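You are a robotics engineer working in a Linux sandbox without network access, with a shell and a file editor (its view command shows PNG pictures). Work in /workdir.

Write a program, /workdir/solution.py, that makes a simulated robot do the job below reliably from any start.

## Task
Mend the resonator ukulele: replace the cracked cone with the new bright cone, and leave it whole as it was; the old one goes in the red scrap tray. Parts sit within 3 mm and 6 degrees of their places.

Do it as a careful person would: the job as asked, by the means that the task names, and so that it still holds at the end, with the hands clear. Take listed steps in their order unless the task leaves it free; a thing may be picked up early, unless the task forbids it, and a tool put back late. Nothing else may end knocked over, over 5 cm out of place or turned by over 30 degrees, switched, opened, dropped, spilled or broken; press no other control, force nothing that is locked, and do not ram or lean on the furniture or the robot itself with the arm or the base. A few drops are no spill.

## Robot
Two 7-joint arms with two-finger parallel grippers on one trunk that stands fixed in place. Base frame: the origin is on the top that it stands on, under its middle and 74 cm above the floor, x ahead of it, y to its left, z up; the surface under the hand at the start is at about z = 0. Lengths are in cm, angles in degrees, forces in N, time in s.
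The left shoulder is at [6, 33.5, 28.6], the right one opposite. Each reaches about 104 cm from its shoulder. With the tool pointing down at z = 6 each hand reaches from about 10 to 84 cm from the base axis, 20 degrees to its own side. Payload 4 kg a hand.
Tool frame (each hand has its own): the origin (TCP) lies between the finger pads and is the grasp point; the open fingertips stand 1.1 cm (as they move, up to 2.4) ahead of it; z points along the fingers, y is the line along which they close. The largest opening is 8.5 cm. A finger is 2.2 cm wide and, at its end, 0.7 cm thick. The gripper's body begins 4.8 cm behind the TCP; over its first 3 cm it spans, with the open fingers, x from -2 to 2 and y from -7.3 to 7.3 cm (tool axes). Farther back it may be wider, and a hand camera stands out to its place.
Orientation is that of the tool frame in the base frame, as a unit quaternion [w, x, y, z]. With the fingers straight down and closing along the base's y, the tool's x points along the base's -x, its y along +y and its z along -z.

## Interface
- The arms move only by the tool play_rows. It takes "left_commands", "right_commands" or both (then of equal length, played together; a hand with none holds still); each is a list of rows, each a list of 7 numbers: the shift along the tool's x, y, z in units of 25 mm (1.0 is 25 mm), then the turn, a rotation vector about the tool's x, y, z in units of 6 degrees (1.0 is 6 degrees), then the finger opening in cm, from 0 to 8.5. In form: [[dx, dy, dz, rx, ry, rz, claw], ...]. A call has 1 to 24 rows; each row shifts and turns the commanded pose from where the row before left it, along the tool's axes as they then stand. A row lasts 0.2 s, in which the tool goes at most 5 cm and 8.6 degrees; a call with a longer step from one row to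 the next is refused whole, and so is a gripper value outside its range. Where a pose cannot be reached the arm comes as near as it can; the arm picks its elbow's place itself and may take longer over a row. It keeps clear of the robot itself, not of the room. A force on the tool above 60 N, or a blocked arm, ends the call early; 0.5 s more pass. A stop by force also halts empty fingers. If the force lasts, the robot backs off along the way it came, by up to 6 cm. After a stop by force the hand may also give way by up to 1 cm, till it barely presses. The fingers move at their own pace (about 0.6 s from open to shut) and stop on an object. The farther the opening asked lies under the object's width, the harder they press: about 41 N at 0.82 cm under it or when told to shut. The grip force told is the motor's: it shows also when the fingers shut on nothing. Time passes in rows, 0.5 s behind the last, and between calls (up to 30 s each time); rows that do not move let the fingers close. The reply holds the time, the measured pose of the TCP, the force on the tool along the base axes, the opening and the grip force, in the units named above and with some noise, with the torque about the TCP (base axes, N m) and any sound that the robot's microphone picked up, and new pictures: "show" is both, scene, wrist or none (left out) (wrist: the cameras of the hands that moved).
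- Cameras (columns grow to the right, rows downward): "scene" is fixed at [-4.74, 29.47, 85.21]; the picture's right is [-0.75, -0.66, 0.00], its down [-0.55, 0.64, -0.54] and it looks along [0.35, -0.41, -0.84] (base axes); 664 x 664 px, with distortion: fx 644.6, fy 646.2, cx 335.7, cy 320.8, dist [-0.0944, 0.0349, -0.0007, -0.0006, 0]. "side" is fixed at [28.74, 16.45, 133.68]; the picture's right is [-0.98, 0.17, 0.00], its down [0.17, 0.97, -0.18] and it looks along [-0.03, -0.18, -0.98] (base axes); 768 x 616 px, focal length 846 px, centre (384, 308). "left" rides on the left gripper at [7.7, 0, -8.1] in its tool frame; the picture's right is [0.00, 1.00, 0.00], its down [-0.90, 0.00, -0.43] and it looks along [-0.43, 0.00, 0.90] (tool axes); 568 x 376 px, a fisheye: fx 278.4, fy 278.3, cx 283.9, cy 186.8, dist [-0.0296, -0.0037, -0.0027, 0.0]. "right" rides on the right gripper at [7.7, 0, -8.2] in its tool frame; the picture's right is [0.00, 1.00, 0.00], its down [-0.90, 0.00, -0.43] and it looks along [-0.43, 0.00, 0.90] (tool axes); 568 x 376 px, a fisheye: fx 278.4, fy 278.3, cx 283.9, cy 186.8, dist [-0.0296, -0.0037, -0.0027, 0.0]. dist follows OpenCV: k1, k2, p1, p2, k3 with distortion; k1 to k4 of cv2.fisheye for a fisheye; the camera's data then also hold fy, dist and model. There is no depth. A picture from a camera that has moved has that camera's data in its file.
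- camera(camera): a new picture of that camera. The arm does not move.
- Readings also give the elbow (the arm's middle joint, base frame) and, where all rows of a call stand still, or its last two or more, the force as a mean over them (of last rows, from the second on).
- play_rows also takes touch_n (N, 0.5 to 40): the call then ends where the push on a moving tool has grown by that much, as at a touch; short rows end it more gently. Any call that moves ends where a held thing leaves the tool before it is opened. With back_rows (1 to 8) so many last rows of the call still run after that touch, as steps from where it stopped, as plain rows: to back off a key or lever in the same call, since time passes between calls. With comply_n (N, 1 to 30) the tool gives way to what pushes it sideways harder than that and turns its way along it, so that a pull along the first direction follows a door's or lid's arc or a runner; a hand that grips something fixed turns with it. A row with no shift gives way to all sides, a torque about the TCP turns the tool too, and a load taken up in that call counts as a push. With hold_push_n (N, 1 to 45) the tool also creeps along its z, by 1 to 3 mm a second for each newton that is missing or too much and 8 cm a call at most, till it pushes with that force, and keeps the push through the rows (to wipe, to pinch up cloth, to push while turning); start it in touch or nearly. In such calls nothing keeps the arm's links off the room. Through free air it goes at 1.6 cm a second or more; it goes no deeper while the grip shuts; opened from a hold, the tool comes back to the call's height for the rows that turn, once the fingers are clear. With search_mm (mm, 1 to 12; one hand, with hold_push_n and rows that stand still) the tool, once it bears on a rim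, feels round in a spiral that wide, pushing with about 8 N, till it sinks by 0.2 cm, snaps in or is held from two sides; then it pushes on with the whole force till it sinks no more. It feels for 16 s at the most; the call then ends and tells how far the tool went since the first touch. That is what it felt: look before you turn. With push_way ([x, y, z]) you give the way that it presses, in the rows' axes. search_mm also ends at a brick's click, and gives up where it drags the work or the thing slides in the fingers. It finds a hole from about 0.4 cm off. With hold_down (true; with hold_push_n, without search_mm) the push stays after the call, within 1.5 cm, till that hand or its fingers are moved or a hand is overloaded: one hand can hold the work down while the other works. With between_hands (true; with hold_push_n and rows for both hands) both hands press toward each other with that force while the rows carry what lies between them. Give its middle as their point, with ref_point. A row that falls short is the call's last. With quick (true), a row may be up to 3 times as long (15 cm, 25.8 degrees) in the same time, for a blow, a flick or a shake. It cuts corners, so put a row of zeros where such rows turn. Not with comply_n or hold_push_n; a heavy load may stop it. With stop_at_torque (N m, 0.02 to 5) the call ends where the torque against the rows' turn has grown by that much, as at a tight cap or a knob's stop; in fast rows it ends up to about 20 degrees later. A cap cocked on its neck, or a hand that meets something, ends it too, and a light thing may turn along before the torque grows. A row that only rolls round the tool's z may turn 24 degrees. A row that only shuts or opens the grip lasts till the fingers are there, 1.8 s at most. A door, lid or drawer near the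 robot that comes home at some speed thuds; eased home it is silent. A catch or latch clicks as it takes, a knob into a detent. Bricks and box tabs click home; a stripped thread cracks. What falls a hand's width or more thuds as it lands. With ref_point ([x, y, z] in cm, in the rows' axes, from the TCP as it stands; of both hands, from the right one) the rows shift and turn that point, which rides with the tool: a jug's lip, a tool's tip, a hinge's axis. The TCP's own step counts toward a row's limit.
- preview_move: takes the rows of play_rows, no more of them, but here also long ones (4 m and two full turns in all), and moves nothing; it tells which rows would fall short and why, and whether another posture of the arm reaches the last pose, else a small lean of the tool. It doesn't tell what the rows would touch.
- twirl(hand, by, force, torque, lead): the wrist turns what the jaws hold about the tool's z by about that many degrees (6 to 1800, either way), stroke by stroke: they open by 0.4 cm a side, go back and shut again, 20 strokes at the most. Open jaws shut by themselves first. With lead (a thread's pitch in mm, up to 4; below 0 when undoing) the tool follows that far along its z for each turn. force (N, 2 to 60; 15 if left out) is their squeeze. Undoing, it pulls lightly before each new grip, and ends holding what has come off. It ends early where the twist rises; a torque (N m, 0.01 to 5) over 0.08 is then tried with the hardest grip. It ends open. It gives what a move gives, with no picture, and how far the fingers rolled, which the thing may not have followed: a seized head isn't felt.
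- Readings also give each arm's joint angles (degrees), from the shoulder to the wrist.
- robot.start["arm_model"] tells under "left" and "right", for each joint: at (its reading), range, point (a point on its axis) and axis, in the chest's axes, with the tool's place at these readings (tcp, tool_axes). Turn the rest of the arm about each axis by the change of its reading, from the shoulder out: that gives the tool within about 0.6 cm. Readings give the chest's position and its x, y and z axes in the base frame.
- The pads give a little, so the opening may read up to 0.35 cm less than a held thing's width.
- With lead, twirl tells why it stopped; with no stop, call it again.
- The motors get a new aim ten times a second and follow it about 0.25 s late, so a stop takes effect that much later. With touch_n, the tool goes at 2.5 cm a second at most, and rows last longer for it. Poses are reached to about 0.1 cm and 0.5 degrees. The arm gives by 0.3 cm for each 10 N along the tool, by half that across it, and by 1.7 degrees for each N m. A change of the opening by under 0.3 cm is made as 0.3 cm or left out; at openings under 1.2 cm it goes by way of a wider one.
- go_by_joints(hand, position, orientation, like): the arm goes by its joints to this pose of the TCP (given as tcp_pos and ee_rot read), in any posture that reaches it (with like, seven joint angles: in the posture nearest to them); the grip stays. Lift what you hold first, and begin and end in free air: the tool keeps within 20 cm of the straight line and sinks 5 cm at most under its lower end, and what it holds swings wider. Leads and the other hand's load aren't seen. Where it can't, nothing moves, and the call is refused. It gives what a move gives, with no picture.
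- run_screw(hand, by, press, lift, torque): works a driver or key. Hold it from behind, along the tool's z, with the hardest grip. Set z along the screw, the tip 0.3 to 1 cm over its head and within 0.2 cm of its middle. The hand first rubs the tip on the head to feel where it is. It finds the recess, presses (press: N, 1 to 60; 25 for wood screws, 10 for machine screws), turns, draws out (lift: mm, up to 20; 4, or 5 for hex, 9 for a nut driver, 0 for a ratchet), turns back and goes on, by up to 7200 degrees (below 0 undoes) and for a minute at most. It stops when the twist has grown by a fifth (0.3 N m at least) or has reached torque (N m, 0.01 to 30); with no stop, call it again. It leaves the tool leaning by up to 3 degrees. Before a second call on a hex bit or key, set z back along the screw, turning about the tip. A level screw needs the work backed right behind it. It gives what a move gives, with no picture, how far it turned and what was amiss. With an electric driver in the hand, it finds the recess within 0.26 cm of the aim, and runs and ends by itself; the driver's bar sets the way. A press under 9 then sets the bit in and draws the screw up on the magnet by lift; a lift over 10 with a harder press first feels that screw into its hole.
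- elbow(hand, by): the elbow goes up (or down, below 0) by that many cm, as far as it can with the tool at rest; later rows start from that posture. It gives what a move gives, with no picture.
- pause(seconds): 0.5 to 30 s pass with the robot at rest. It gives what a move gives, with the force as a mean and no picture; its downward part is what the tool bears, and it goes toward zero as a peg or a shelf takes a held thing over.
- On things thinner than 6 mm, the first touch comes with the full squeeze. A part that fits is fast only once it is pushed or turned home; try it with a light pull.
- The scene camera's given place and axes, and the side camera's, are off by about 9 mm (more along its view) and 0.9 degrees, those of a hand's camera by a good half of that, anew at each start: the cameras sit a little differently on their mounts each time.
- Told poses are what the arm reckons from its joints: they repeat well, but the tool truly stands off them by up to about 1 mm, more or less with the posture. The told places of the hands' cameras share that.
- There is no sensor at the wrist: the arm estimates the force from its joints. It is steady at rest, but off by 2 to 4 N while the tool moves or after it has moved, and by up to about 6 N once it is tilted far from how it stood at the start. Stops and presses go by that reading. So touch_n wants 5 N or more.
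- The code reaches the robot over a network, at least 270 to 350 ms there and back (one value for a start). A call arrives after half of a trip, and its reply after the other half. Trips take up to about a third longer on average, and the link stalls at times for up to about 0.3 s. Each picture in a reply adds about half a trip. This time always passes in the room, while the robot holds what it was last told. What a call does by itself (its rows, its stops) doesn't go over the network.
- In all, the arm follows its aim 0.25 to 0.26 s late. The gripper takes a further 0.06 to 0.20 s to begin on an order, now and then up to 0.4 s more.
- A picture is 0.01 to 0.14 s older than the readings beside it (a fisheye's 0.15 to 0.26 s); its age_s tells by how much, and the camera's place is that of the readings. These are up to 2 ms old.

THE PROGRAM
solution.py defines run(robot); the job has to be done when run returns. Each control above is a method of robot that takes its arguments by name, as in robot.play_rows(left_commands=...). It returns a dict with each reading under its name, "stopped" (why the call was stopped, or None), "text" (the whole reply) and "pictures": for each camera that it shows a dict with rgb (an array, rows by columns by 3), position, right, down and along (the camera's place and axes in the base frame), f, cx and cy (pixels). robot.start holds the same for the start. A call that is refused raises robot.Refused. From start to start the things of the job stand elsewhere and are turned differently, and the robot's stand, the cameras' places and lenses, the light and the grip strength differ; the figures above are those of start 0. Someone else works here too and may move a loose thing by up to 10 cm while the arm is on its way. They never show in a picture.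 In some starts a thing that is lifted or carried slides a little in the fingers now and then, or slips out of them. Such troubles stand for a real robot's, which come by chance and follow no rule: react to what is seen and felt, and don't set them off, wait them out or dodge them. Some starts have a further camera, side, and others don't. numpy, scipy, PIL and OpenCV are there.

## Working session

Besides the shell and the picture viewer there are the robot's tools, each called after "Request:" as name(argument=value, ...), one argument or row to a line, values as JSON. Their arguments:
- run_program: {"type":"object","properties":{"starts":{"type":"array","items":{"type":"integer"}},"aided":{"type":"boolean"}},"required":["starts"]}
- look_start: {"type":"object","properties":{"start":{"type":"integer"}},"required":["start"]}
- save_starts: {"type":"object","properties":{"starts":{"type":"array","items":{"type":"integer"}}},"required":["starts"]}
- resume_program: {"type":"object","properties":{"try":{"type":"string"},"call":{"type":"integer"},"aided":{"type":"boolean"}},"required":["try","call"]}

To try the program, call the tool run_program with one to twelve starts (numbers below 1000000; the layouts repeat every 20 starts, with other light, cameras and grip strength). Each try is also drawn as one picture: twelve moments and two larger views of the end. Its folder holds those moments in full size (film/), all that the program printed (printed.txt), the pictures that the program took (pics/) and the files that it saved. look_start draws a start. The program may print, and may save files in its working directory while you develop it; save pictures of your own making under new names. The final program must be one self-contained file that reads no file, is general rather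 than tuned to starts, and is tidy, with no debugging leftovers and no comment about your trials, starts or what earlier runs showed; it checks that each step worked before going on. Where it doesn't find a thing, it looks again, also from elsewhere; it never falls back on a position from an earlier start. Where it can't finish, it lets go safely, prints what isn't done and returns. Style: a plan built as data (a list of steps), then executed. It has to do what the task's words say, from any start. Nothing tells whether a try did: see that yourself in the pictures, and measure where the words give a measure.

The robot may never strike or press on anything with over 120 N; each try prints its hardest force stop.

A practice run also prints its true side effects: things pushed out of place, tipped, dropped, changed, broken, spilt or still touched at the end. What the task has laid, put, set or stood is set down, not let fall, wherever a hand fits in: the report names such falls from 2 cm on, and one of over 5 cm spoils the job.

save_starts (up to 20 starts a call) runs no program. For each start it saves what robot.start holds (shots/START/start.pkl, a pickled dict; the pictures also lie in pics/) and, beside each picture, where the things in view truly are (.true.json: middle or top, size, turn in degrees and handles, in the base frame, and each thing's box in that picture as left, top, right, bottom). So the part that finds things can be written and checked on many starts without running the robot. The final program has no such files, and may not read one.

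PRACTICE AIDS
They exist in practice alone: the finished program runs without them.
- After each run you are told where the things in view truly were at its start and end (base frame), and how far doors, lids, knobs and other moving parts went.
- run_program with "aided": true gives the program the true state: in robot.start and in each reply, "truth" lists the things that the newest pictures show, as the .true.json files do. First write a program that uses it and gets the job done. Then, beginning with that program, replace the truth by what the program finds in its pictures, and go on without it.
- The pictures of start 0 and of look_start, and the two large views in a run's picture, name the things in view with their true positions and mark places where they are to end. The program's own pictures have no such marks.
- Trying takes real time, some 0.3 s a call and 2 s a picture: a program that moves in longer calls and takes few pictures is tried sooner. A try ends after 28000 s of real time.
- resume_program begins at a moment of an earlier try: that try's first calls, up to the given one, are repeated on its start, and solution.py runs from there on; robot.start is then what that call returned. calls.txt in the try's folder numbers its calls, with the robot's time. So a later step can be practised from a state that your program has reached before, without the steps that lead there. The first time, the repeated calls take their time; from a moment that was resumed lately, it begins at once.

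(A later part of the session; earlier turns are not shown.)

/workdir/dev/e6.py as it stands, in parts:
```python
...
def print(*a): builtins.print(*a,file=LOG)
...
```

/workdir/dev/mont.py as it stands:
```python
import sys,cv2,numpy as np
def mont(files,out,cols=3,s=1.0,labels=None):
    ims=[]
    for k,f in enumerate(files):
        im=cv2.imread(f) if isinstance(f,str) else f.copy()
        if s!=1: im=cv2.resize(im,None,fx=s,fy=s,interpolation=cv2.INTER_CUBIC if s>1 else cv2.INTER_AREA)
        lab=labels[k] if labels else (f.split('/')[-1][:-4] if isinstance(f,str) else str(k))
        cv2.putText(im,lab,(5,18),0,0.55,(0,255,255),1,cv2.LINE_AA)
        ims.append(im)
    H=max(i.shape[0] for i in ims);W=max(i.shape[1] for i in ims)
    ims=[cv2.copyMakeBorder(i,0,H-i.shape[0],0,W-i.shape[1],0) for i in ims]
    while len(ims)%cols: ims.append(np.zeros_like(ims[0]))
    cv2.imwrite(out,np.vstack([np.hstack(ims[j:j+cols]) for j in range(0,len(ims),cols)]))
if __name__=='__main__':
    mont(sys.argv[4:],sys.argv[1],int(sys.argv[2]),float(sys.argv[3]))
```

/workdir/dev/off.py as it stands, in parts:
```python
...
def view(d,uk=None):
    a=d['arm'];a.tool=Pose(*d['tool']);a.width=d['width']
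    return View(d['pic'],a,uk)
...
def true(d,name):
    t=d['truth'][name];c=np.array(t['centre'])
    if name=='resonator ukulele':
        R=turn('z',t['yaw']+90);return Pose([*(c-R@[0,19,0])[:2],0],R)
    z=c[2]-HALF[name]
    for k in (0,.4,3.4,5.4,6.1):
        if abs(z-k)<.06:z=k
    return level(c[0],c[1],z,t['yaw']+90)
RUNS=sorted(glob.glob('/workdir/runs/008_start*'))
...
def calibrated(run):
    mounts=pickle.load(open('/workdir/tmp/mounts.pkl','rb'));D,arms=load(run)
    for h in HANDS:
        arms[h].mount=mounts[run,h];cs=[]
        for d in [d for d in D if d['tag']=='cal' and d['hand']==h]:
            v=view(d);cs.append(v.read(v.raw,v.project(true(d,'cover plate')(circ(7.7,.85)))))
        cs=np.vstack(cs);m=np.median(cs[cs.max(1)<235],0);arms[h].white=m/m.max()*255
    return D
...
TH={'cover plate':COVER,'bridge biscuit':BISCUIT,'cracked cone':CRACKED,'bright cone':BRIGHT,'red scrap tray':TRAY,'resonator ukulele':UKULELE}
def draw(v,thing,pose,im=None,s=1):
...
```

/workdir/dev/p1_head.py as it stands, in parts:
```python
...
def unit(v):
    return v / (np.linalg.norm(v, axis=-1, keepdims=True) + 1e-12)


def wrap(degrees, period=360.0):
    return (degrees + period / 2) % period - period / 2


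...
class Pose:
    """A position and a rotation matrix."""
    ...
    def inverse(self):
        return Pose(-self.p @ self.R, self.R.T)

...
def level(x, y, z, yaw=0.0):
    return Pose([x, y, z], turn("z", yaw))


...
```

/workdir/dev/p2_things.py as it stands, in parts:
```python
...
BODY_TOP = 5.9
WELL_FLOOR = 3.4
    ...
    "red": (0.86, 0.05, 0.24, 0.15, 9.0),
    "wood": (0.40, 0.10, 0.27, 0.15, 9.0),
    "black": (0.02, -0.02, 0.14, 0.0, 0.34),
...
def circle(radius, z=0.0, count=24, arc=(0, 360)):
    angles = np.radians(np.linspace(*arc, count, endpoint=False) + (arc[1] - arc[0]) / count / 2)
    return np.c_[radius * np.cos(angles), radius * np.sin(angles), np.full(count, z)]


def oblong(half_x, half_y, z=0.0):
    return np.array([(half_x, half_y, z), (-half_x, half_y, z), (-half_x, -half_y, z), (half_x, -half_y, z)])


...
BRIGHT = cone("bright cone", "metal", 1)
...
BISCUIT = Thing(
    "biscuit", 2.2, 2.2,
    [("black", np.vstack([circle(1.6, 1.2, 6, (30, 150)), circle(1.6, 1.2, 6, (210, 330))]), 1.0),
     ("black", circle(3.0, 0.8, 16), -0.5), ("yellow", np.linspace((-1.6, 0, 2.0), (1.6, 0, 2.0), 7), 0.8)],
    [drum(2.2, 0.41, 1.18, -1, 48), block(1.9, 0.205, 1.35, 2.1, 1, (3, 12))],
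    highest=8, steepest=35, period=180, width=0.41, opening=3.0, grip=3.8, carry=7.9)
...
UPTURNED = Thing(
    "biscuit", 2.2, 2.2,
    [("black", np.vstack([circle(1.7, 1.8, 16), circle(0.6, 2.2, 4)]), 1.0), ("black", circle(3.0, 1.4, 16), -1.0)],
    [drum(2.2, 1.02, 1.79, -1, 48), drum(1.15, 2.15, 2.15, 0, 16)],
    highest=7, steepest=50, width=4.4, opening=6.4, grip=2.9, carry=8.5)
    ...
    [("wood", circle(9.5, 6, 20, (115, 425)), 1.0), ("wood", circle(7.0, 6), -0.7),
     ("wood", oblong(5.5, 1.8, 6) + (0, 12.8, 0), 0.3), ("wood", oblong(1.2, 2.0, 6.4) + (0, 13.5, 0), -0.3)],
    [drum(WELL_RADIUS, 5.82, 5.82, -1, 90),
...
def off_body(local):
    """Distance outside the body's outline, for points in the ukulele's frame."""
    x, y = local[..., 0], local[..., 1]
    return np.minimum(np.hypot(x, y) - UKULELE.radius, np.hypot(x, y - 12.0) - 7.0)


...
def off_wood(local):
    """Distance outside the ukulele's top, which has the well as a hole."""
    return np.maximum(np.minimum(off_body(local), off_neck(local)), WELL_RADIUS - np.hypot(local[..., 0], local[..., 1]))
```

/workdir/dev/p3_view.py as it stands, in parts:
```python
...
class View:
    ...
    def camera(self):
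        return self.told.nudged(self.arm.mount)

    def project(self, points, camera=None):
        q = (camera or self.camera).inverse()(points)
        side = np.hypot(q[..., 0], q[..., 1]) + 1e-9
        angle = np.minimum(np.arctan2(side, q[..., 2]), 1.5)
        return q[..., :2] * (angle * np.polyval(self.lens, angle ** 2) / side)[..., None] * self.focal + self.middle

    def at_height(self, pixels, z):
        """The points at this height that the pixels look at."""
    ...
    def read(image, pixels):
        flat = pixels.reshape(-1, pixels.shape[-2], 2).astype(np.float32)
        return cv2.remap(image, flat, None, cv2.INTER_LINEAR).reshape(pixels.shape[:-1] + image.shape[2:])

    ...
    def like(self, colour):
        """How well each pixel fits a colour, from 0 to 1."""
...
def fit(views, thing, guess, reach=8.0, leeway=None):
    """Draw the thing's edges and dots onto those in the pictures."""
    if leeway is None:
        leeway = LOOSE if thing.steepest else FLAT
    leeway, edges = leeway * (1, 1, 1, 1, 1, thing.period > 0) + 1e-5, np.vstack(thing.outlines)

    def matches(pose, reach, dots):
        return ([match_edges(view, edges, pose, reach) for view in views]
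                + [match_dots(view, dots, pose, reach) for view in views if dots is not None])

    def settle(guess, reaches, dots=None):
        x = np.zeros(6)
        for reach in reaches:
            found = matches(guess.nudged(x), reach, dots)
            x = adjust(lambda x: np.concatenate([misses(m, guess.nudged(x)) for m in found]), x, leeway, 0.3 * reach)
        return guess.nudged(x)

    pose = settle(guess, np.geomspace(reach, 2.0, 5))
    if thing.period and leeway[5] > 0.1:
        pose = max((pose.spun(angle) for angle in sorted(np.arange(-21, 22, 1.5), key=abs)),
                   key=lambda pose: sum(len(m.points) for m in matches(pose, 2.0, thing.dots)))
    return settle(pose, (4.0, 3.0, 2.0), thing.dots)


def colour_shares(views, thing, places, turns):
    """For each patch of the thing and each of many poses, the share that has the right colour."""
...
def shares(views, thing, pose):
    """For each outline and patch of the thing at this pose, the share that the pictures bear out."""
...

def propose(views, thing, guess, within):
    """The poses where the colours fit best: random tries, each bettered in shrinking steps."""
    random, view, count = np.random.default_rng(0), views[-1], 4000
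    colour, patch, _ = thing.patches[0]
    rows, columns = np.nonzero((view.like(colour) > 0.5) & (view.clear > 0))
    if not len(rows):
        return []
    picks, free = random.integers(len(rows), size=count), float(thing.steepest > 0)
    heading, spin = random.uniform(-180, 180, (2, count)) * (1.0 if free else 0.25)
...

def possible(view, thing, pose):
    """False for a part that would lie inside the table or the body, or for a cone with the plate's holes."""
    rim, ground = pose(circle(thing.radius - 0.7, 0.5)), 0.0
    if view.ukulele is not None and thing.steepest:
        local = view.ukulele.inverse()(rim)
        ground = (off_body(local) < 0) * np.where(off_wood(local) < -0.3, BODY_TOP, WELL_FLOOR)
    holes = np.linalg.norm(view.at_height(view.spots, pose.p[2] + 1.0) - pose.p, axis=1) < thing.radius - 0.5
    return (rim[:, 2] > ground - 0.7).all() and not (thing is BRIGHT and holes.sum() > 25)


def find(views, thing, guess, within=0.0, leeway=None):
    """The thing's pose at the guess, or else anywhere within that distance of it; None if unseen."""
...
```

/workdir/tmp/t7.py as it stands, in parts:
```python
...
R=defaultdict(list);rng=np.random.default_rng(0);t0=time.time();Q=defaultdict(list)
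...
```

```bash
cd /workdir && cat > tmp/t8.py <<'E'
exec(open('dev/off.py').read())
cases=[(39,9,'cover plate'),(16,3,'cover plate'),(24,7,'cover plate'),(21,34,'bright cone'),(3,6,'red scrap tray'),(24,6,'red scrap tray'),(24,28,'resonator ukulele'),(8,34,'resonator ukulele'),(21,36,'resonator ukulele'),(12,21,'cracked cone'),(16,32,'bridge biscuit')]
ims=[]
for s,k,n in cases:
    D=calibrated(f'/workdir/runs/008_start{s}');d=D[k];th=TH[n];U=true(d,'resonator ukulele');T=true(d,n)
    v=view(d,None if n[:3]=='res' else U);g=level(*(d['tool'][0][:2]),0,20)
    print(s,k,n,T.p,'true colours',colour_shares([v],th,T.p[None],T.R[None])[:,0])
    for P in propose([v],th,g,40)[:5]:
        F=fit([v],th,P,10.)
        print('   ',P.p-T.p,round(P.tilt),round(P.yaw),colour_shares([v],th,P.p[None],P.R[None])[:,0],'->',F.p-T.p,round(F.tilt),round(F.yaw),shares([v],th,F),possible(v,th,F))
    ims.append(draw(v,th,T))
mont(ims,'tmp/a.png',4,0.85)
E
python3 tmp/t8.py
```

```text
39 9 cover plate [39.8 -4.5  5.4] true colours [0.98 0.9  0.86]
    [-0.06  0.48 -0.12] 1 52 [0.98 0.99 0.86] -> [-0.02  0.07  0.  ] 0 45 [0.98 0.56 0.99 0.98 0.9  0.4 ] True
    [-0.14  0.53  0.03] 2 -128 [0.98 0.99 0.86] -> [-0.02  0.07  0.  ] 0 -135 [0.98 0.56 0.99 0.98 0.9  0.4 ] True
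    [-0.53 -0.26  0.33] 0 12 [0.98 0.94 0.91] -> [-0.01  0.07  0.  ] 0 0 [0.98 0.9  0.99 0.98 0.9  0.86] True
    [-2.34 -1.47 -0.46] 32 -107 [0.87 0.95 1.  ] -> [-2.26 -1.47 -0.47] 31 -102 [0.6  0.18 0.07 0.83 0.9  1.  ] False
    [-12.7   20.37  -5.2 ] 9 -81 [0.89 0.85 0.86] -> [-13.59  20.74  -5.22] 7 -48 [0.66 0.27 0.02 0.8  0.81 0.79] True
16 3 cover plate [39.8 -4.5  5.4] true colours [0.99 0.9  1.  ]
    [-0.18  0.26 -0.1 ] 0 1 [1.   0.99 1.  ] -> [-0.06 -0.    0.03] 0 0 [0.98 0.83 0.99 0.99 0.9  1.  ] True
    [ 0.21  0.13 -0.39] 0 -11 [1.   0.99 1.  ] -> [-0.06 -0.    0.03] 0 0 [0.98 0.83 0.99 0.99 0.9  1.  ] True
    [ 0.11 -0.05 -0.2 ] 3 -176 [1.   0.99 1.  ] -> [-0.06 -0.    0.03] 0 -180 [0.98 0.83 0.99 0.99 0.9  1.  ] True
    [ 0.38  0.17 -0.52] 1 -134 [1.   0.99 0.85] -> [-0.06 -0.    0.03] 0 -135 [0.98 0.48 0.99 0.99 0.9  0.71] True
    [-17.51 -36.27   3.42] 19 90 [0.91 0.54 1.  ] -> [-18.37 -36.03   3.47] 15 95 [0.31 0.03 0.01 0.9  0.39 0.98] True
24 7 cover plate [39.8 -4.5  5.4] true colours [1.   0.94 1.  ]
    [-0.1   0.22 -0.22] 0 165 [1. 1. 1.] -> [-0.03 -0.01  0.01] 0 -180 [0.98 0.82 0.74 1.   0.94 1.  ] True
    [ 0.52  0.14 -0.46] 1 -61 [1.   1.   0.71] -> [-0.03 -0.01  0.02] 0 -45 [0.98 0.56 0.74 1.   0.94 0.73] True
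    [-0.28  0.06  0.65] 4 -100 [1.   0.96 0.86] -> [-0.04 -0.01  0.02] 0 -90 [0.98 0.53 0.74 1.   0.94 0.71] True
    [-1.32 -0.17 -1.01] 26 89 [0.88 0.96 1.  ] -> [-1.6  -0.04 -0.47] 27 67 [0.38 0.25 0.14 0.82 0.94 0.86] False
    [-12.32  20.41  -4.48] 16 103 [0.77 0.97 1.  ] -> [-11.49  21.42  -6.91] 7 104 [0.47 0.2  0.01 0.71 0.99 1.  ] False
21 34 bright cone [39.8 -9.4  3.4] true colours [0.43 0.92 1.  ]
    [ 0.14 -0.12 -2.63] 9 -26 [0.78 0.94 1.  ] -> [-0.06 -0.39 -1.59] 9 -26 [0.55 0.23 0.67 0.95 1.  ] False
    [ 0.46  0.03 -2.43] 5 -73 [0.74 0.96 1.  ] -> [ 0.09  0.06 -1.28] 9 -73 [0.4  0.45 0.61 0.94 1.  ] False
    [ 0.05  0.02 -2.42] 5 -94 [0.8  0.89 1.  ] -> [-0.08  0.07 -1.92] 3 -94 [0.23 0.26 0.75 0.86 1.  ] False
    [-0.16 -0.17 -2.25] 9 -124 [0.79 0.91 1.  ] -> [-0.11  0.08 -1.7 ] 12 -123 [0.25 0.23 0.71 0.88 1.  ] False
    [  5.55 -25.65   4.25] 28 180 [0.85 0.87 0.98] -> [  6.43 -26.62   3.77] 29 180 [0.32 0.05 0.86 0.81 1.  ] True
3 6 red scrap tray [ 31.3 -28.    0. ] true colours [1.   0.99]
    [0.24 6.23 0.  ] 0 -7 [0.71 0.75] -> [0.06 5.29 0.  ] 0 0 [0.43 0.71 0.73] True
    [0.2  6.22 0.  ] 0 -6 [0.71 0.75] -> [0.04 6.75 0.  ] 0 1 [0.43 0.64 0.71] True
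    [0.16 6.24 0.  ] 0 -4 [0.71 0.75] -> [0.05 6.76 0.  ] 0 1 [0.43 0.64 0.71] True
    [0.16 6.39 0.  ] 0 -4 [0.71 0.75] -> [0.04 7.13 0.  ] 0 1 [0.41 0.64 0.73] True
24 6 red scrap tray [ 31.3 -28.    0. ] true colours [1.   0.99]
    [0.58 6.24 0.  ] 0 81 [0.74 0.75] -> [0.15 4.81 0.  ] 0 90 [0.43 0.71 0.73] True
    [0.56 6.32 0.  ] 0 -9 [0.73 0.74] -> [0.12 6.96 0.  ] 0 1 [0.42 0.64 0.73] True
    [0.6  6.17 0.  ] 0 -9 [0.75 0.71] -> [0.14 4.85 0.  ] 0 0 [0.43 0.71 0.73] True
    [0.24 6.09 0.  ] 0 -2 [0.71 0.75] -> [0.15 4.79 0.  ] 0 0 [0.43 0.71 0.73] True
24 28 resonator ukulele [39.8 -4.5  0. ] true colours [0.69 0.94 1.   0.51]
    [-0.1   0.07  0.  ] 0 42 [0.85 0.95 0.65 1.  ] -> [-0.07  0.01 -0.  ] 0 26 [0.98 0.19 0.8  0.95 0.09 0.26] True
    [-0.09 -0.03  0.  ] 0 42 [0.85 0.95 0.65 1.  ] -> [-0.07  0.01 -0.  ] 0 25 [0.98 0.19 0.78 0.95 0.16 0.41] True
    [-0.07  0.14  0.  ] 0 42 [0.84 0.95 0.65 1.  ] -> [-0.08  0.   -0.  ] 0 24 [0.98 0.1  0.76 0.95 0.22 0.38] True
    [-0.13  0.05  0.  ] 0 58 [0.9  0.95 0.35 0.95] -> [-0.08  0.   -0.  ] 0 41 [0.98 0.14 0.84 0.95 0.65 0.92] True
    [-16.6   -7.21   0.  ] 0 -21 [0.6  0.83 0.85 0.95] -> [-16.1   -7.56   0.  ] 0 -24 [0.26 0.24 0.6  0.81 0.13 1.  ] True
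8 34 resonator ukulele [39.8 -4.5  0. ] true colours [0.63 0.98 1.   0.53]
    [-0.5   0.03  0.  ] 0 40 [0.89 0.98 0.88 1.  ] -> [-0.02  0.07  0.  ] 0 26 [0.98 0.14 0.72 0.97 0.16 0.27] True
    [-0.52  0.09  0.  ] 0 40 [0.9  0.96 0.88 1.  ] -> [-0.02  0.07  0.  ] 0 26 [0.98 0.14 0.72 0.97 0.16 0.27] True
    [-0.5   0.06  0.  ] 0 39 [0.89 0.98 0.88 1.  ] -> [-0.02  0.07  0.  ] 0 26 [0.98 0.14 0.72 0.97 0.16 0.27] True
    [-0.5   0.14  0.  ] 0 45 [0.88 0.98 0.87 1.  ] -> [-0.02  0.07  0.  ] 0 26 [0.98 0.1  0.72 0.97 0.17 0.4 ] True
    [-14.43   5.7    0.  ] 0 -23 [0.64 0.83 0.88 1.  ] -> [-14.04   5.68   0.  ] 0 -40 [0.18 0.26 0.36 0.77 0.25 0.51] True
21 36 resonator ukulele [39.8 -9.5  0. ] true colours [0.69 0.94 0.95 0.6 ]
    [-0.58  0.08  0.  ] 0 39 [0.91 0.96 0.88 1.  ] -> [-0.12  0.09  0.  ] 0 24 [0.98 0.13 0.83 0.96 0.33 0.43] True
    [-0.61  0.05  0.  ] 0 39 [0.91 0.95 0.88 0.99] -> [-0.12  0.09  0.  ] 0 24 [0.98 0.13 0.83 0.96 0.33 0.43] True
    [-0.51  0.1   0.  ] 0 40 [0.89 0.96 0.88 1.  ] -> [-0.12  0.1   0.  ] 0 24 [0.98 0.08 0.82 0.96 0.32 0.44] True
    [-0.54  0.06  0.  ] 0 39 [0.9  0.97 0.88 0.94] -> [-0.12  0.09  0.  ] 0 24 [0.98 0.13 0.83 0.96 0.33 0.43] True
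    [-14.86  10.25   0.  ] 0 -42 [0.76 0.81 0.79 1.  ] -> [-14.48  10.61  -0.  ] 0 -51 [0.25 0.22 0.72 0.81 0.59 1.  ] True
12 21 cracked cone [39.8 -4.5  3.4] true colours [0.77 0.64 0.77]
    [ 1.68 -1.19 -2.1 ] 11 10 [0.77 0.79 0.94] -> [ 1.34 -1.21 -1.68] 8 10 [0.91 0.33 0.76 0.76 0.93] False
    [-6.03 -0.87  2.71] 7 -171 [0.74 0.83 0.87] -> [-5.63 -0.56  2.85] 7 -171 [0.74 0.42 0.58 0.81 0.85] True
    [-0.5   0.19 -0.84] 11 -121 [0.79 0.81 0.8 ] -> [-0.37 -0.05 -0.31] 5 -121 [0.91 0.53 0.75 0.73 0.83] True
    [ 5.25 -0.33 -3.25] 2 108 [0.84 0.69 0.91] -> [ 4.17 -0.42 -2.92] 2 108 [0.87 0.48 0.78 0.69 0.9 ] False
    [ 6.64 -0.32 -4.09] 2 109 [0.82 0.7  0.92] -> [ 5.77 -0.39 -3.94] 2 109 [0.88 0.52 0.85 0.68 0.89] False
16 32 bridge biscuit [24.3 -7.4  0. ] true colours [0.49 0.95 0.96]
    [-1.45  5.28  3.47] 26 132 [0.88 0.92 1.  ] -> [-1.06  3.23  2.52] 33 146 [0.57 0.85 0.79 0.88 1.  ] True
    [-1.39  3.03  2.3 ] 28 -39 [0.88 0.91 1.  ] -> [-0.71  2.96  2.2 ] 24 -27 [0.61 0.95 0.72 0.92 0.95] True
    [-0.08  3.14  1.13] 34 -161 [1.   0.69 1.  ] -> [-0.06  2.05  1.08] 22 -151 [0.52 0.94 0.38 0.84 0.93] True
    [-0.04  3.38  1.3 ] 36 -179 [1.   0.7  0.99] -> [-0.43  3.83  2.19] 30 168 [0.41 0.94 0.   0.71 0.87] True
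    [-1.57  1.37  0.71] 27 -58 [0.88 0.84 1.  ] -> [-1.57  3.31  2.57] 42 -47 [0.52 0.88 0.79 0.82 1.  ] True
```

View /workdir/tmp/a.png

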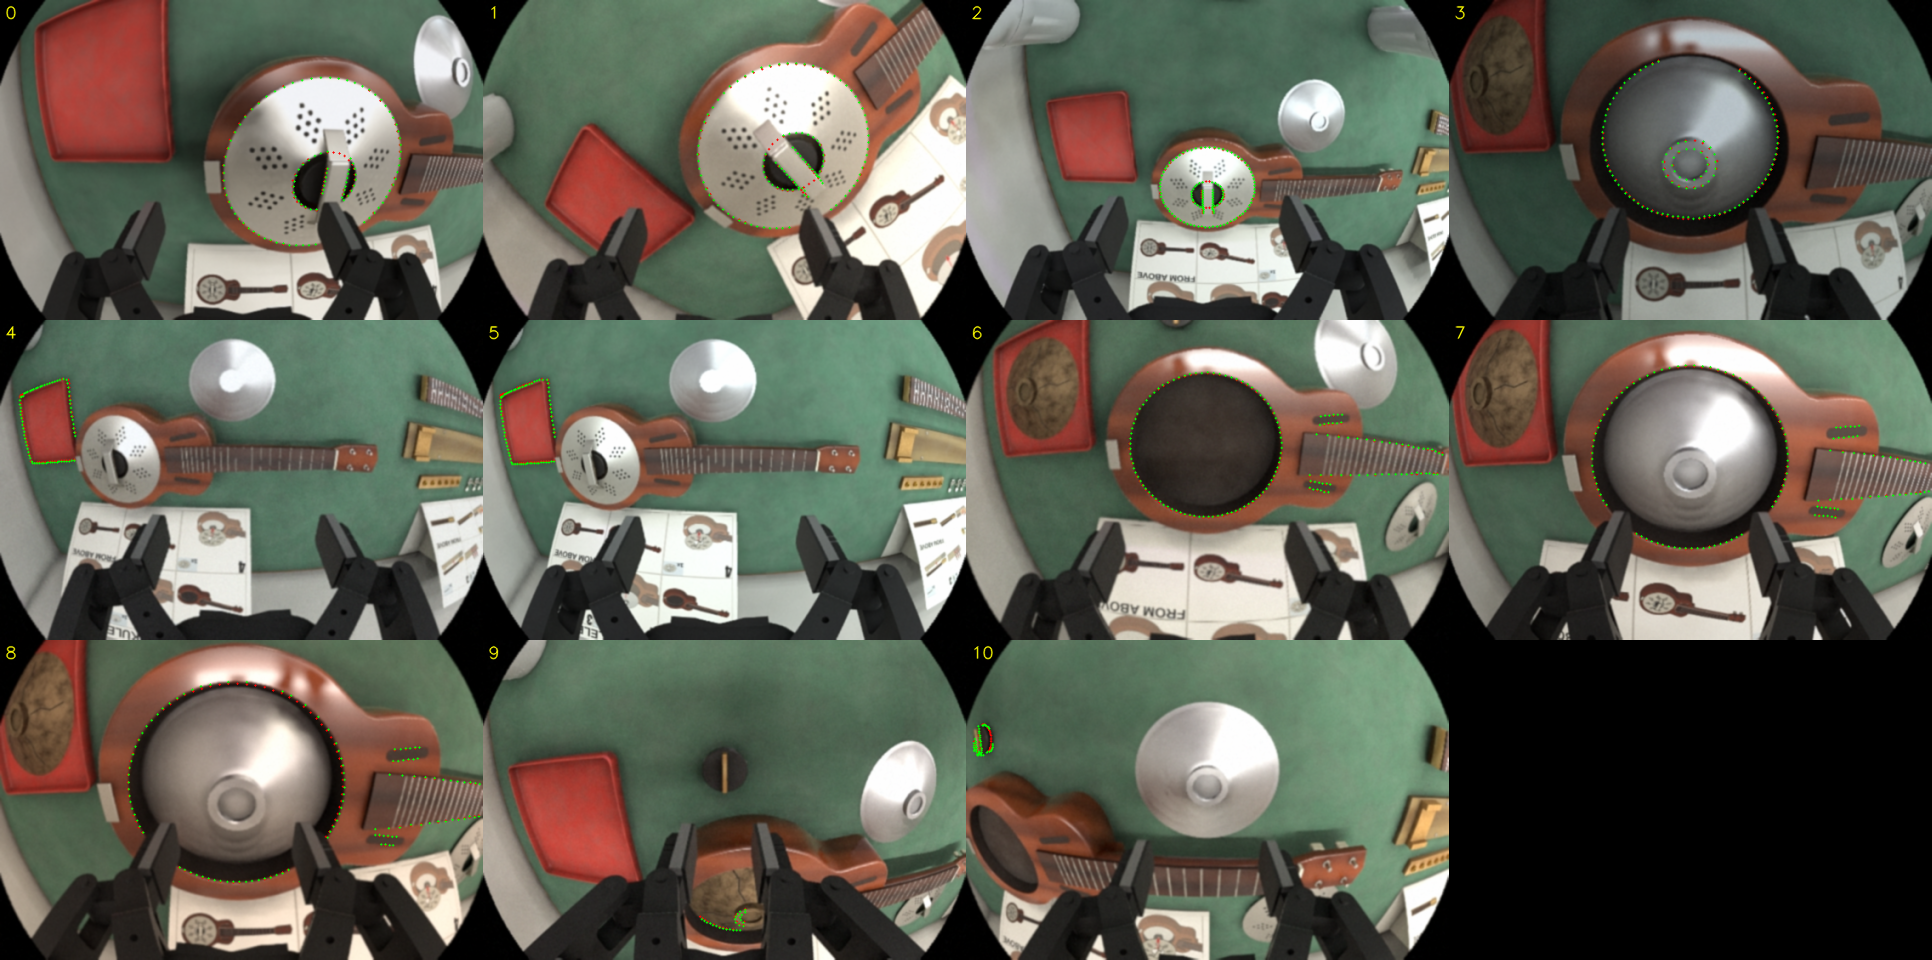

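```bash
cd /workdir && cat > tmp/t8.py <<'E'
exec(open('dev/off.py').read())
cases=[(39,9,'cover plate'),(16,3,'cover plate'),(24,7,'cover plate')]
for s,k,n in cases:
    D=calibrated(f'/workdir/runs/008_start{s}');d=D[k];th=TH[n];U=true(d,'resonator ukulele');T=true(d,n)
    v=view(d,None if n[:3]=='res' else U)
    for yaw in range(0,360,25):
        g=level(*(d['tool'][0][:2]),0,yaw)
        if find([v],th,g,40) is None:
            print(s,k,yaw)
            for P in propose([v],th,g,40)[:5]:
                F=fit([v],th,P,10.)
                print('   ',P.p-T.p,round(P.tilt),round(P.yaw),colour_shares([v],th,P.p[None],P.R[None])[:,0],'->',F.p-T.p,round(F.tilt),round(F.yaw),shares([v],th,F),possible(v,th,F))
E
python3 tmp/t8.py
```

```text
24 7 175
    [-1.7  -0.46 -0.24] 19 -151 [0.9  0.95 1.  ] -> [-1.96 -0.29  0.98] 11 -158 [0.54 0.23 0.13 0.62 0.95 0.95] True
    [-1.23  0.31 -0.69] 26 -20 [0.87 0.95 1.  ] -> [-1.78  0.29  0.77] 12 -33 [0.51 0.25 0.15 0.65 0.96 0.92] False
    [-1.24  0.03 -1.11] 43 81 [0.89 0.94 1.  ] -> [-0.9  -0.17 -1.25] 50 68 [0.64 0.4  0.12 0.83 0.81 1.  ] False
    [-12.27  20.48  -4.47] 16 2 [0.76 0.98 1.  ] -> [-11.66  20.58  -4.06] 15 20 [0.43 0.31 0.01 0.69 0.97 1.  ] True
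    [-12.26  20.32  -5.15] 11 154 [0.74 0.99 1.  ] -> [-11.8   19.77  -4.61] 10 148 [0.48 0.21 0.01 0.68 0.98 1.  ] False
```

```bash
cd /workdir && python3 - <<'E'
s=open('dev/p3_view.py').read()
a=s.index('def propose(');b=s.index('def possible(')
s=s[:a]+'''def propose(views, thing, guess, within, steepest):
    """The poses where the colours fit best: random tries, each bettered in shrinking steps."""
    random, view, count = np.random.default_rng(0), views[-1], 4000
    colour, patch, _ = thing.patches[0]
    rows, columns = np.nonzero((view.like(colour) > 0.5) & (view.clear > 0))
    if not len(rows):
        return []
    picks, lifts, tilts = random.integers(len(rows), size=count), float(thing.highest > 0), float(steepest > 0)
    heading, spin = random.uniform(-180, 180, (2, count)) * (1.0 if lifts else 0.25)
    angles = np.c_[heading, steepest * random.random(count), guess.yaw + spin - heading]
    turns = Rotation.from_euler("ZXZ", angles, degrees=True).as_matrix()
    offsets = np.einsum("nij,nj->ni", turns, patch[random.integers(len(patch), size=count)])
    heights = thing.highest * random.random(count) ** 2 + offsets[:, 2]
    places = view.at_height(np.c_[columns, rows][picks], heights) - offsets
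    weights = np.abs([weight for _, _, weight in thing.patches])

    def score(places, turns):
        tilt = np.arccos(np.clip(turns[:, 2, 2], -1, 1))
        wrong = (tilt > np.radians(steepest + 1)) | (places[:, 2] > thing.highest + 0.1)
        wrong |= np.linalg.norm(places[:, :2] - guess.p[:2], axis=1) > within
        doubt = tilt + 2 * np.maximum(sunk(view, thing, places, turns), 0)
        return weights @ colour_shares(views, thing, places, turns) / weights.sum() - 0.05 * doubt - wrong

    def varied(order, alike, most):
        kept = []
        for k in order:
            if (np.linalg.norm(places[kept, :2] - places[k, :2], axis=1) < thing.radius).sum() < alike:
                kept.append(k)
        return kept[:most]

    kept = varied(np.argsort(-score(places, turns))[:600], 8, 32)
    places, turns, rows = places[kept], turns[kept], np.arange(len(kept))
    for size in np.geomspace(1, 0.12, 16):
        noise = size * random.normal(size=(len(kept), 24, 7)) * (random.random((len(kept), 24, 7)) < 0.5)
        noise[:, 0] = 0
        sight = unit(places - view.camera.p)[:, None]
        tried = places[:, None] + thing.radius * noise[..., :3] * (0.2, 0.2, 0.1 * lifts) + 2 * lifts * noise[..., 3:4] * sight
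        spun = Rotation.from_rotvec((noise[..., 4:] * (0.2 * tilts, 0.2 * tilts, 0.6)).reshape(-1, 3)).as_matrix()
        spun = spun.reshape(len(kept), 24, 3, 3) @ turns[:, None]
        scores = score(tried.reshape(-1, 3), spun.reshape(-1, 3, 3)).reshape(len(kept), 24)
        places, turns = tried[rows, scores.argmax(1)], spun[rows, scores.argmax(1)]
    best = scores.max(1)
    return [Pose(places[k], turns[k]) for k in varied(np.argsort(-best), 4, 8) if best[k] > 0.6]


def find(views, thing, guess, within=0.0, leeway=None):
    """The thing's pose at the guess, or else anywhere within that distance of it; None if unseen."""
    view = views[-1]

    def merit(pose):
        seen = shares(views, thing, pose)
        holes = np.linalg.norm(view.at_height(view.spots, pose.p[2] + 1.0) - pose.p, axis=1) < thing.radius - 0.5
        if sunk(view, thing, pose.p[None], pose.R[None]) > 0.7 or thing is BRIGHT and holes.sum() > 15:
            return 0.0
        return seen.mean() if seen.min() > 0.3 and seen[0] > 0.5 else 0.0

    def best_of(poses):
        angles = (0,) if thing.dots is None else (0, 45, 90, 135)
        return max((pose.spun(angle) for pose in poses for angle in angles), key=merit)

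    best = best_of([fit(views, thing, guess, leeway=leeway)])
    for steepest in sorted({0, thing.steepest}):
        if within and merit(best) < 0.82:
            proposed = propose(views, thing, guess, within, steepest)
            best = best_of([best] + [fit(views, thing, pose, 10.0) for pose in proposed])
    if merit(best) < 0.68:
        return None
    turned = wrap(guess.yaw - best.yaw)
    return best.spun(thing.period * np.round(turned / thing.period) if thing.period else turned)
'''
s=s.replace('''def propose(''','''def sunk(view, thing, places, turns):
    """For each of many poses, how deep a part would lie in the table or in the ukulele's body."""
    rim, ground = places[:, None] + circle(thing.radius - 0.7, 0.3, 12) @ turns.transpose(0, 2, 1), 0.0
    if view.ukulele is not None and thing.highest:
        local = view.ukulele.inverse()(rim)
        ground = (off_body(local) < 0) * np.where(off_wood(local) < -0.3, BODY_TOP, WELL_FLOOR)
    return (ground - rim[..., 2]).max(1)


def propose(''')
s=s.replace('''        pose = max((pose.spun(angle) for angle in sorted(np.arange(-21, 22, 1.5), key=abs)),
                   key=lambda pose: sum(len(m.points) for m in matches(pose, 2.0, thing.dots)))''','''        span = 48 if thing.period == 360 else 22.5
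        pose = max((pose.spun(angle) for angle in sorted(np.arange(-span, span + 1, 1.5), key=abs)),
                   key=lambda pose: sum(len(m.points) for m in matches(pose, 2.0, thing.dots)))''')
open('dev/p3_view.py','w').write(s)
s=open('dev/p2_things.py').read()
s=s.replace('"wood": (0.40, 0.10, 0.27,','"wood": (0.42, 0.15, 0.23,')
s=s.replace('''     ("wood", oblong(5.5, 1.8, 6) + (0, 12.8, 0), 0.3), ("wood", oblong(1.2, 2.0, 6.4) + (0, 13.5, 0), -0.3)],''','''     ("wood", np.vstack([oblong(5.5, 1.8, 6), oblong(3.0, 3.6, 6)]) + (0, 12.8, 0), 0.5)],''')
open('dev/p2_things.py','w').write(s)
s=open('tmp/t7.py').read()
s=s.replace("find([v],th,g,40)","find([v],th,g,55)")
open('tmp/t7.py','w').write(s)
E
(OMP_NUM_THREADS=1 python3 tmp/t7.py 0 > tmp/o0.txt 2>&1 & OMP_NUM_THREADS=1 python3 tmp/t7.py 1 > tmp/o1.txt 2>&1; wait); cat tmp/o0.txt tmp/o1.txt | cut -c1-220
```

```text
_start12 22 tray resonator ukulele clear rough (array([39.84, -4.48, -0.  ]), 0, array([0.89, 0.5 , 0.89, 0.79, 0.5 ])) [39.8 -4.5  0. ] [0.9  0.12 0.88 0.78 0.33] 0.6
_start12 30 hover bright cone cracked cone poor WRONG (array([ 26.76, -17.94,   6.1 ]), 6, array([0.88, 0.5 , 0.64, 0.85, 0.5 ])) [ 31.3 -28.    0.4] [0.86 0.5  0.57 0.87 0.5 ] 0.8
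_start12 40 trouble resonator ukulele clear none None [39.8 -4.5  0. ] [0.5  0.26 0.56 0.93 0.29] 0.6
_start21 17 hover bridge biscuit cracked cone clear none None [39.8 -9.5  3.4] [0.94 0.28 0.99 0.88 0.25] 0.8
_start21 22 tray resonator ukulele clear rough (array([39.87, -9.33,  0.  ]), 0, array([0.88, 0.5 , 0.95, 0.82, 0.44])) [39.8 -9.5  0. ] [0.88 0.18 0.87 0.81 0.57] 0.6
_start21 27 laid cracked cone resonator ukulele clear none None [39.8 -9.5  0. ] [0.97 0.5  0.8  0.76 0.5 ] 0.6
_start27 16 laid cover plate bridge biscuit poor WRONG (array([55.98, 61.31,  4.53]), 27, array([0.85, 0.5 , 0.76, 0.8 , 0.5 ])) [39.8 -4.5  6.1] [0.5 0.5 0.5 0.5 0.5] 1.2
_start27 22 tray resonator ukulele clear rough (array([39.76, -4.38, -0.  ]), 0, array([0.87, 0.52, 0.82, 0.97, 0.37])) [39.8 -4.5  0. ] [0.87 0.52 0.82 0.97 0.37] 0.6
_start27 36 cup bridge biscuit poor WRONG (array([62.08, -8.06,  3.72]), 32, array([0.85, 0.85, 0.66, 0.82, 0.5 ])) [24.2 -7.5  0. ] [0.5 0.5 0.5 0.5 0.5] 1.0
_start30 22 tray bridge biscuit clear none None [ 14.3 -12.5   0. ] [0.9  0.53 0.   0.95 0.31] 0.8
_start30 22 tray resonator ukulele clear rough (array([29.77, -9.41, -0.  ]), 0, array([0.95, 0.43, 0.9 , 0.89, 0.39])) [29.8 -9.5  0. ] [0.95 0.37 0.9  0.89 0.39] 0.6
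('bridge biscuit', 'clear') {'none': 1, 'ok': 8}
('bridge biscuit', 'poor') {'none': 53, 'ok': 4, 'WRONG': 2}
('bright cone', 'clear') {'ok': 27}
('bright cone', 'poor') {'none': 24, 'ok': 18}
('cover plate', 'clear') {'ok': 29}
('cover plate', 'poor') {'none': 30, 'ok': 8, 'rough': 2}
('cracked cone', 'clear') {'none': 1, 'ok': 12}
('cracked cone', 'poor') {'none': 39, 'ok': 15, 'WRONG': 1, 'rough': 1}
('red scrap tray', 'clear') {'ok': 23}
('red scrap tray', 'poor') {'none': 14, 'ok': 32}
('resonator ukulele', 'clear') {'none': 2, 'ok': 14, 'rough': 4}
('resonator ukulele', 'poor') {'none': 12, 'ok': 37}
276.6300160884857
cover plateFalse [0.87 0.47 0.52 0.86 0.71 0.86] [0.98 0.82 0.81 1.   0.93 1.  ]
bright coneFalse [0.81 0.39 0.46 0.73 0.96] [0.98 0.69 1.   0.96 1.  ]
red trayTrue [0.67 0.97 0.92] [0.86 1.   1.  ]
biscuitFalse [0.52 0.53 0.   0.95 0.31] [0.9  0.86 1.   1.   1.  ]
cracked coneFalse [0.94 0.28 0.76 0.79 0.25] [0.98 0.91 0.93 0.98 0.99]
ukuleleFalse [0.5  0.12 0.53 0.76 0.29] [0.97 0.94 0.64 0.96 0.91]
red trayFalse [0.73 0.98 0.94] [0.91 0.99 0.96]
_start16 0 survey bridge biscuit poor WRONG (array([ 67.71, -26.07,   3.43]), 33, array([0.59, 0.89, 0.8 , 0.75, 0.5 ])) [39.8 -4.5  6.1] [0.5  0.47 0.49 0.87 0.  ] 0.7
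_start16 22 tray resonator ukulele clear rough (array([39.81, -4.45, -0.  ]), 0, array([0.87, 0.56, 0.92, 0.87, 0.52])) [39.8 -4.5  0. ] [0.87 0.56 0.92 0.87 0.52] 0.6
_start16 32 hover bright cone bridge biscuit poor WRONG (array([23.69, -2.74,  3.14]), 5, array([0.7 , 0.94, 0.65, 0.92, 0.9 ])) [24.3 -7.4  0. ] [0.51 0.94 0.54 0.95 0.97] 0.5
_start24 5 survey bridge biscuit poor WRONG (array([62.31, 69.41,  5.69]), 12, array([0.8 , 0.83, 0.81, 0.51, 0.5 ])) [39.8 -4.5  6.1] [0.5 0.5 0.5 0.5 0.5] 0.8
_start24 41 laid bridge biscuit bright cone clear none None [39.9 -4.6  3.4] [0.98 0.18 0.8  0.87 0.25] 1.0
8_start3 21 trouble cracked cone clear rough (array([38.77, -5.14,  7.05]), 5, array([0.51, 0.5 , 0.57, 1.  , 0.98])) [39.8 -4.5  3.4] [0.46 0.72 0.69 0.76 0.99] 0.8
8_start3 21 trouble resonator ukulele clear none None [39.8 -4.5  0. ] [0.73 0.37 0.6  0.81 0.38] 0.5
_start33 27 laid cracked cone resonator ukulele clear rough (array([39.95, -9.3 , -0.  ]), 0, array([0.97, 0.5 , 0.83, 0.76, 0.5 ])) [39.8 -9.5  0. ] [0.97 0.5  0.79 0.76 0.5 ] 0.6
_start37 7 survey cover plate clear none None [39.8 -4.5  5.4] [0.98 0.82 0.87 1.   0.93 1.  ] 1.7
_start37 27 laid cracked cone resonator ukulele clear rough (array([39.73, -4.39, -0.  ]), 0, array([0.97, 0.5 , 0.86, 0.82, 0.5 ])) [39.8 -4.5  0. ] [0.97 0.5  0.79 0.82 0.5 ] 0.7
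_start37 30 hover bright cone cracked cone poor WRONG (array([ 27.99, -20.84,   4.65]), 5, array([0.91, 0.5 , 0.71, 0.85, 0.5 ])) [ 31.3 -28.1   0.4] [0.82 0.5  0.66 0.88 0.5 ] 0.9
_start37 41 laid bridge biscuit bright cone clear none None [39.9 -4.4  3.4] [0.98 0.07 0.88 0.88 0.36] 0.8
8_start8 17 hover bridge biscuit cracked cone clear none None [39.8 -4.5  3.4] [0.97 0.09 1.   0.9  0.25] 0.7
8_start8 41 laid bridge biscuit bright cone clear WRONG (array([52.11, 34.44,  2.99]), 0, array([0.91, 0.39, 0.86, 0.91, 0.77])) [39.8 -4.5  3.4] [0.98 0.04 0.88 0.88 0.29] 0.8
('bridge biscuit', 'clear') {'ok': 11}
('bridge biscuit', 'poor') {'ok': 2, 'WRONG': 3, 'none': 63}
('bright cone', 'clear') {'WRONG': 1, 'none': 2, 'ok': 31}
('bright cone', 'poor') {'ok': 17, 'none': 28, 'rough': 1}
('cover plate', 'clear') {'none': 1, 'ok': 37}
('cover plate', 'poor') {'ok': 12, 'none': 29, 'rough': 1}
('cracked cone', 'clear') {'none': 1, 'ok': 11, 'rough': 1}
('cracked cone', 'poor') {'WRONG': 1, 'ok': 17, 'none': 48, 'rough': 1}
('red scrap tray', 'clear') {'ok': 28}
('red scrap tray', 'poor') {'none': 20, 'ok': 32}
('resonator ukulele', 'clear') {'none': 1, 'ok': 18, 'rough': 3}
('resonator ukulele', 'poor') {'none': 16, 'ok': 41, 'rough': 1}
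319.079386472702
cover plateFalse [0.85 0.58 0.62 0.97 0.71 0.86] [0.98 0.82 0.99 0.99 0.93 1.  ]
bright coneFalse [0.82 0.04 0.8  0.87 0.25] [0.98 0.69 1.   0.96 1.  ]
red trayTrue [0.69 0.97 0.92] [0.89 1.   1.  ]
biscuitFalse [0.58 0.53 0.5  0.79 0.82] [0.93 0.95 1.   1.   1.  ]
cracked coneFalse [0.46 0.09 0.69 0.76 0.25] [0.98 0.91 0.92 1.   1.  ]
ukuleleFalse [0.73 0.37 0.49 0.76 0.38] [0.98 0.94 0.61 0.97 0.97]
red trayFalse [0.7  0.97 0.92] [0.9  0.99 0.94]
```

```bash
cd /workdir && cat > tmp/t9.py <<'E'
exec(open('dev/off.py').read())
ims=[];lab=[]
for run in RUNS:
    D=calibrated(run)
    for k,d in enumerate(D):
        if d['tag'] in('hover bridge biscuit','low bridge biscuit','laid bridge biscuit','held bridge biscuit','lifted bridge biscuit','tray','trouble'):
            if d['truth']['bridge biscuit']['tilt']>100: th=UPTURNED
            else: th=BISCUIT
            U=true(d,'resonator ukulele');v=view(d,U);T=true(d,'bridge biscuit')
            if th is UPTURNED:
                if d['hand']=='right': continue
                P=find([v],th,level(*d['tool'][0][:2],0),20);Q=find([v],BISCUIT,level(*d['tool'][0][:2],0),20)
                print(run[-7:],k,'upturned',T.p,None if P is None else (P.p,P.tilt,P.R[:,2],shares([v],th,P)),Q and (Q.p,Q.tilt,shares([v],BISCUIT,Q)),d['truth']['bridge biscuit'])
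                if P is None: P=T
            else:
                P=fit([v],th,T)
            s=shares([v],th,P)
            if s.min()<0.6 or th is UPTURNED:
                print(run[-7:],k,d['tag'],P.p-T.p,round(P.tilt),s)
                c=v.project(P([0,0,1.])).astype(int);im=draw(v,th,P,s=3)
                im=cv2.getRectSubPix(im,(270,270),(float(c[0]*3),float(c[1]*3)));ims.append(im);lab.append(f"{run[-7:]} {k} {d['tag'][:6]}")
mont(ims,'tmp/a.png',7,1,lab)
E
python3 tmp/t9.py
```

```text
start12 20 held bridge biscuit [ 0.11 -0.06 -0.05] 1 [0.92 0.83 0.85 0.92 0.34]
start12 22 tray [ 0.05 -0.21  0.46] 5 [0.79 0.58 0.44 0.92 0.75]
start12 39 upturned [25.8 -1.4  0. ] None None {'name': 'bridge biscuit', 'centre': [25.8, -1.4, 1.1], 'size': [4.4, 4.4, 2.2], 'yaw': 52.0, 'tilt': 156, 'foot_top_z': [-0.8, 3.0]}
start12 39 trouble [0. 0. 0.] 0 [0.25 0.24 0.78 1.  ]
start16 17 hover bridge biscuit [ 0.02 -0.01 -0.01] 1 [0.54 0.95 1.   1.   1.  ]
start16 20 held bridge biscuit [ 0.05  0.   -0.14] 1 [0.96 0.81 0.88 0.92 0.53]
start16 22 tray [ 0.09 -0.26  0.72] 6 [0.58 0.53 0.87 0.95 0.82]
start21 17 hover bridge biscuit [-0.02  0.08  0.02] 1 [0.52 0.95 1.   1.   1.  ]
start21 19 lifted bridge biscuit [ 0.11  0.02 -0.4 ] 2 [0.77 0.83 0.88 0.92 0.5 ]
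start21 20 held bridge biscuit [ 0.04  0.04 -0.03] 1 [0.89 0.85 0.88 0.92 0.47]
start21 22 tray [ 0.25 -0.15  0.28] 7 [0.73 0.55 0.88 0.92 0.9 ]
start24 20 held bridge biscuit [ 0.11 -0.06 -0.1 ] 0 [0.89 0.83 0.88 0.92 0.21]
start24 39 lifted bridge biscuit [ 0.17 -0.03 -0.32] 1 [0.92 0.56 0.88 0.92 0.5 ]
start24 40 held bridge biscuit [ 0.1  -0.07 -0.16] 0 [0.76 0.72 0.81 0.76 0.09]
start27 19 lifted bridge biscuit [ 0.12 -0.02 -0.34] 1 [0.84 0.72 0.88 0.8  0.47]
start27 20 held bridge biscuit [ 0.05  0.06 -0.03] 1 [0.86 0.83 0.88 0.92 0.18]
start27 22 tray [ 0.01 -0.04  0.4 ] 5 [0.82 0.57 0.9  0.95 0.82]
start27 39 lifted bridge biscuit [ 0.01  0.03 -0.1 ] 1 [0.89 0.64 0.76 0.92 0.46]
start27 40 held bridge biscuit [-0.    0.01 -0.09] 1 [0.8  0.72 0.85 0.6  0.29]
_start3 20 upturned [24.8 -6.3  0. ] (array([24.7 , -5.99, -0.27]), np.float64(21.02315968752447), array([ 0.13, -0.33,  0.93]), array([0.89, 0.76, 1.  , 1.  ])) None {'name': 'bridge biscuit', 'centre': [24.8, -6.3, 1.1], 'size': [4.4, 4.4, 2.2], 'yaw': 109.0, 'tilt': 156, 'foot_top_z': [-0.8, 3.0]}
_start3 20 trouble [-0.1   0.31 -0.27] 21 [0.89 0.76 1.   1.  ]
start30 17 hover bridge biscuit [-0.06 -0.01 -0.02] 2 [0.6  0.92 1.   1.   1.  ]
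start30 19 lifted bridge biscuit [ 0.11 -0.02 -0.4 ] 2 [0.83 0.72 0.88 0.85 0.23]
start30 22 tray [-0.06 -0.19  0.44] 4 [0.9  0.53 0.   0.95 0.31]
start30 39 lifted bridge biscuit [ 0.1  -0.02 -0.33] 1 [0.92 0.72 0.88 0.92 0.45]
start33 19 lifted bridge biscuit [ 0.17  0.04 -0.36] 3 [0.76 0.72 0.76 0.84 0.5 ]
start33 20 held bridge biscuit [ 0.14  0.1  -0.05] 1 [0.88 0.83 0.76 0.91 0.5 ]
start33 22 tray [ 0.13 -0.08  0.61] 5 [0.63 0.54 0.71 0.92 0.87]
start33 39 lifted bridge biscuit [ 0.13  0.05 -0.04] 1 [0.91 0.64 0.7  0.88 0.5 ]
start33 40 held bridge biscuit [ 0.12  0.02 -0.1 ] 1 [0.72 0.56 0.76 0.84 0.5 ]
start35 14 trouble [-0.06 -0.07  0.37] 8 [0.25 0.17 0.75 0.7  0.02]
start35 15 trouble [-0.29 -1.    1.58] 14 [0.62 0.41 0.48 0.78 0.  ]
start37 20 held bridge biscuit [ 0.01 -0.08 -0.03] 1 [0.89 0.35 0.81 0.91 0.32]
start37 22 tray [ 0.05 -0.17  0.3 ] 4 [0.94 0.71 0.41 0.95 0.77]
start37 40 held bridge biscuit [ 0.01 -0.03 -0.12] 1 [0.83 0.39 0.85 0.87 0.5 ]
start39 14 trouble [ 0.15  0.06 -0.03] 12 [0.23 0.22 0.83 0.67 0.05]
start39 15 trouble [-0.38 -0.91  1.4 ] 13 [0.52 0.41 0.47 0.76 0.  ]
_start8 19 lifted bridge biscuit [ 0.08  0.01 -0.36] 1 [0.87 0.72 0.88 0.85 0.29]
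_start8 20 held bridge biscuit [-0.    0.06 -0.1 ] 1 [0.89 0.72 0.86 0.92 0.32]
_start8 39 lifted bridge biscuit [ 0.04  0.09 -0.19] 1 [0.93 0.72 0.88 0.95 0.6 ]
```

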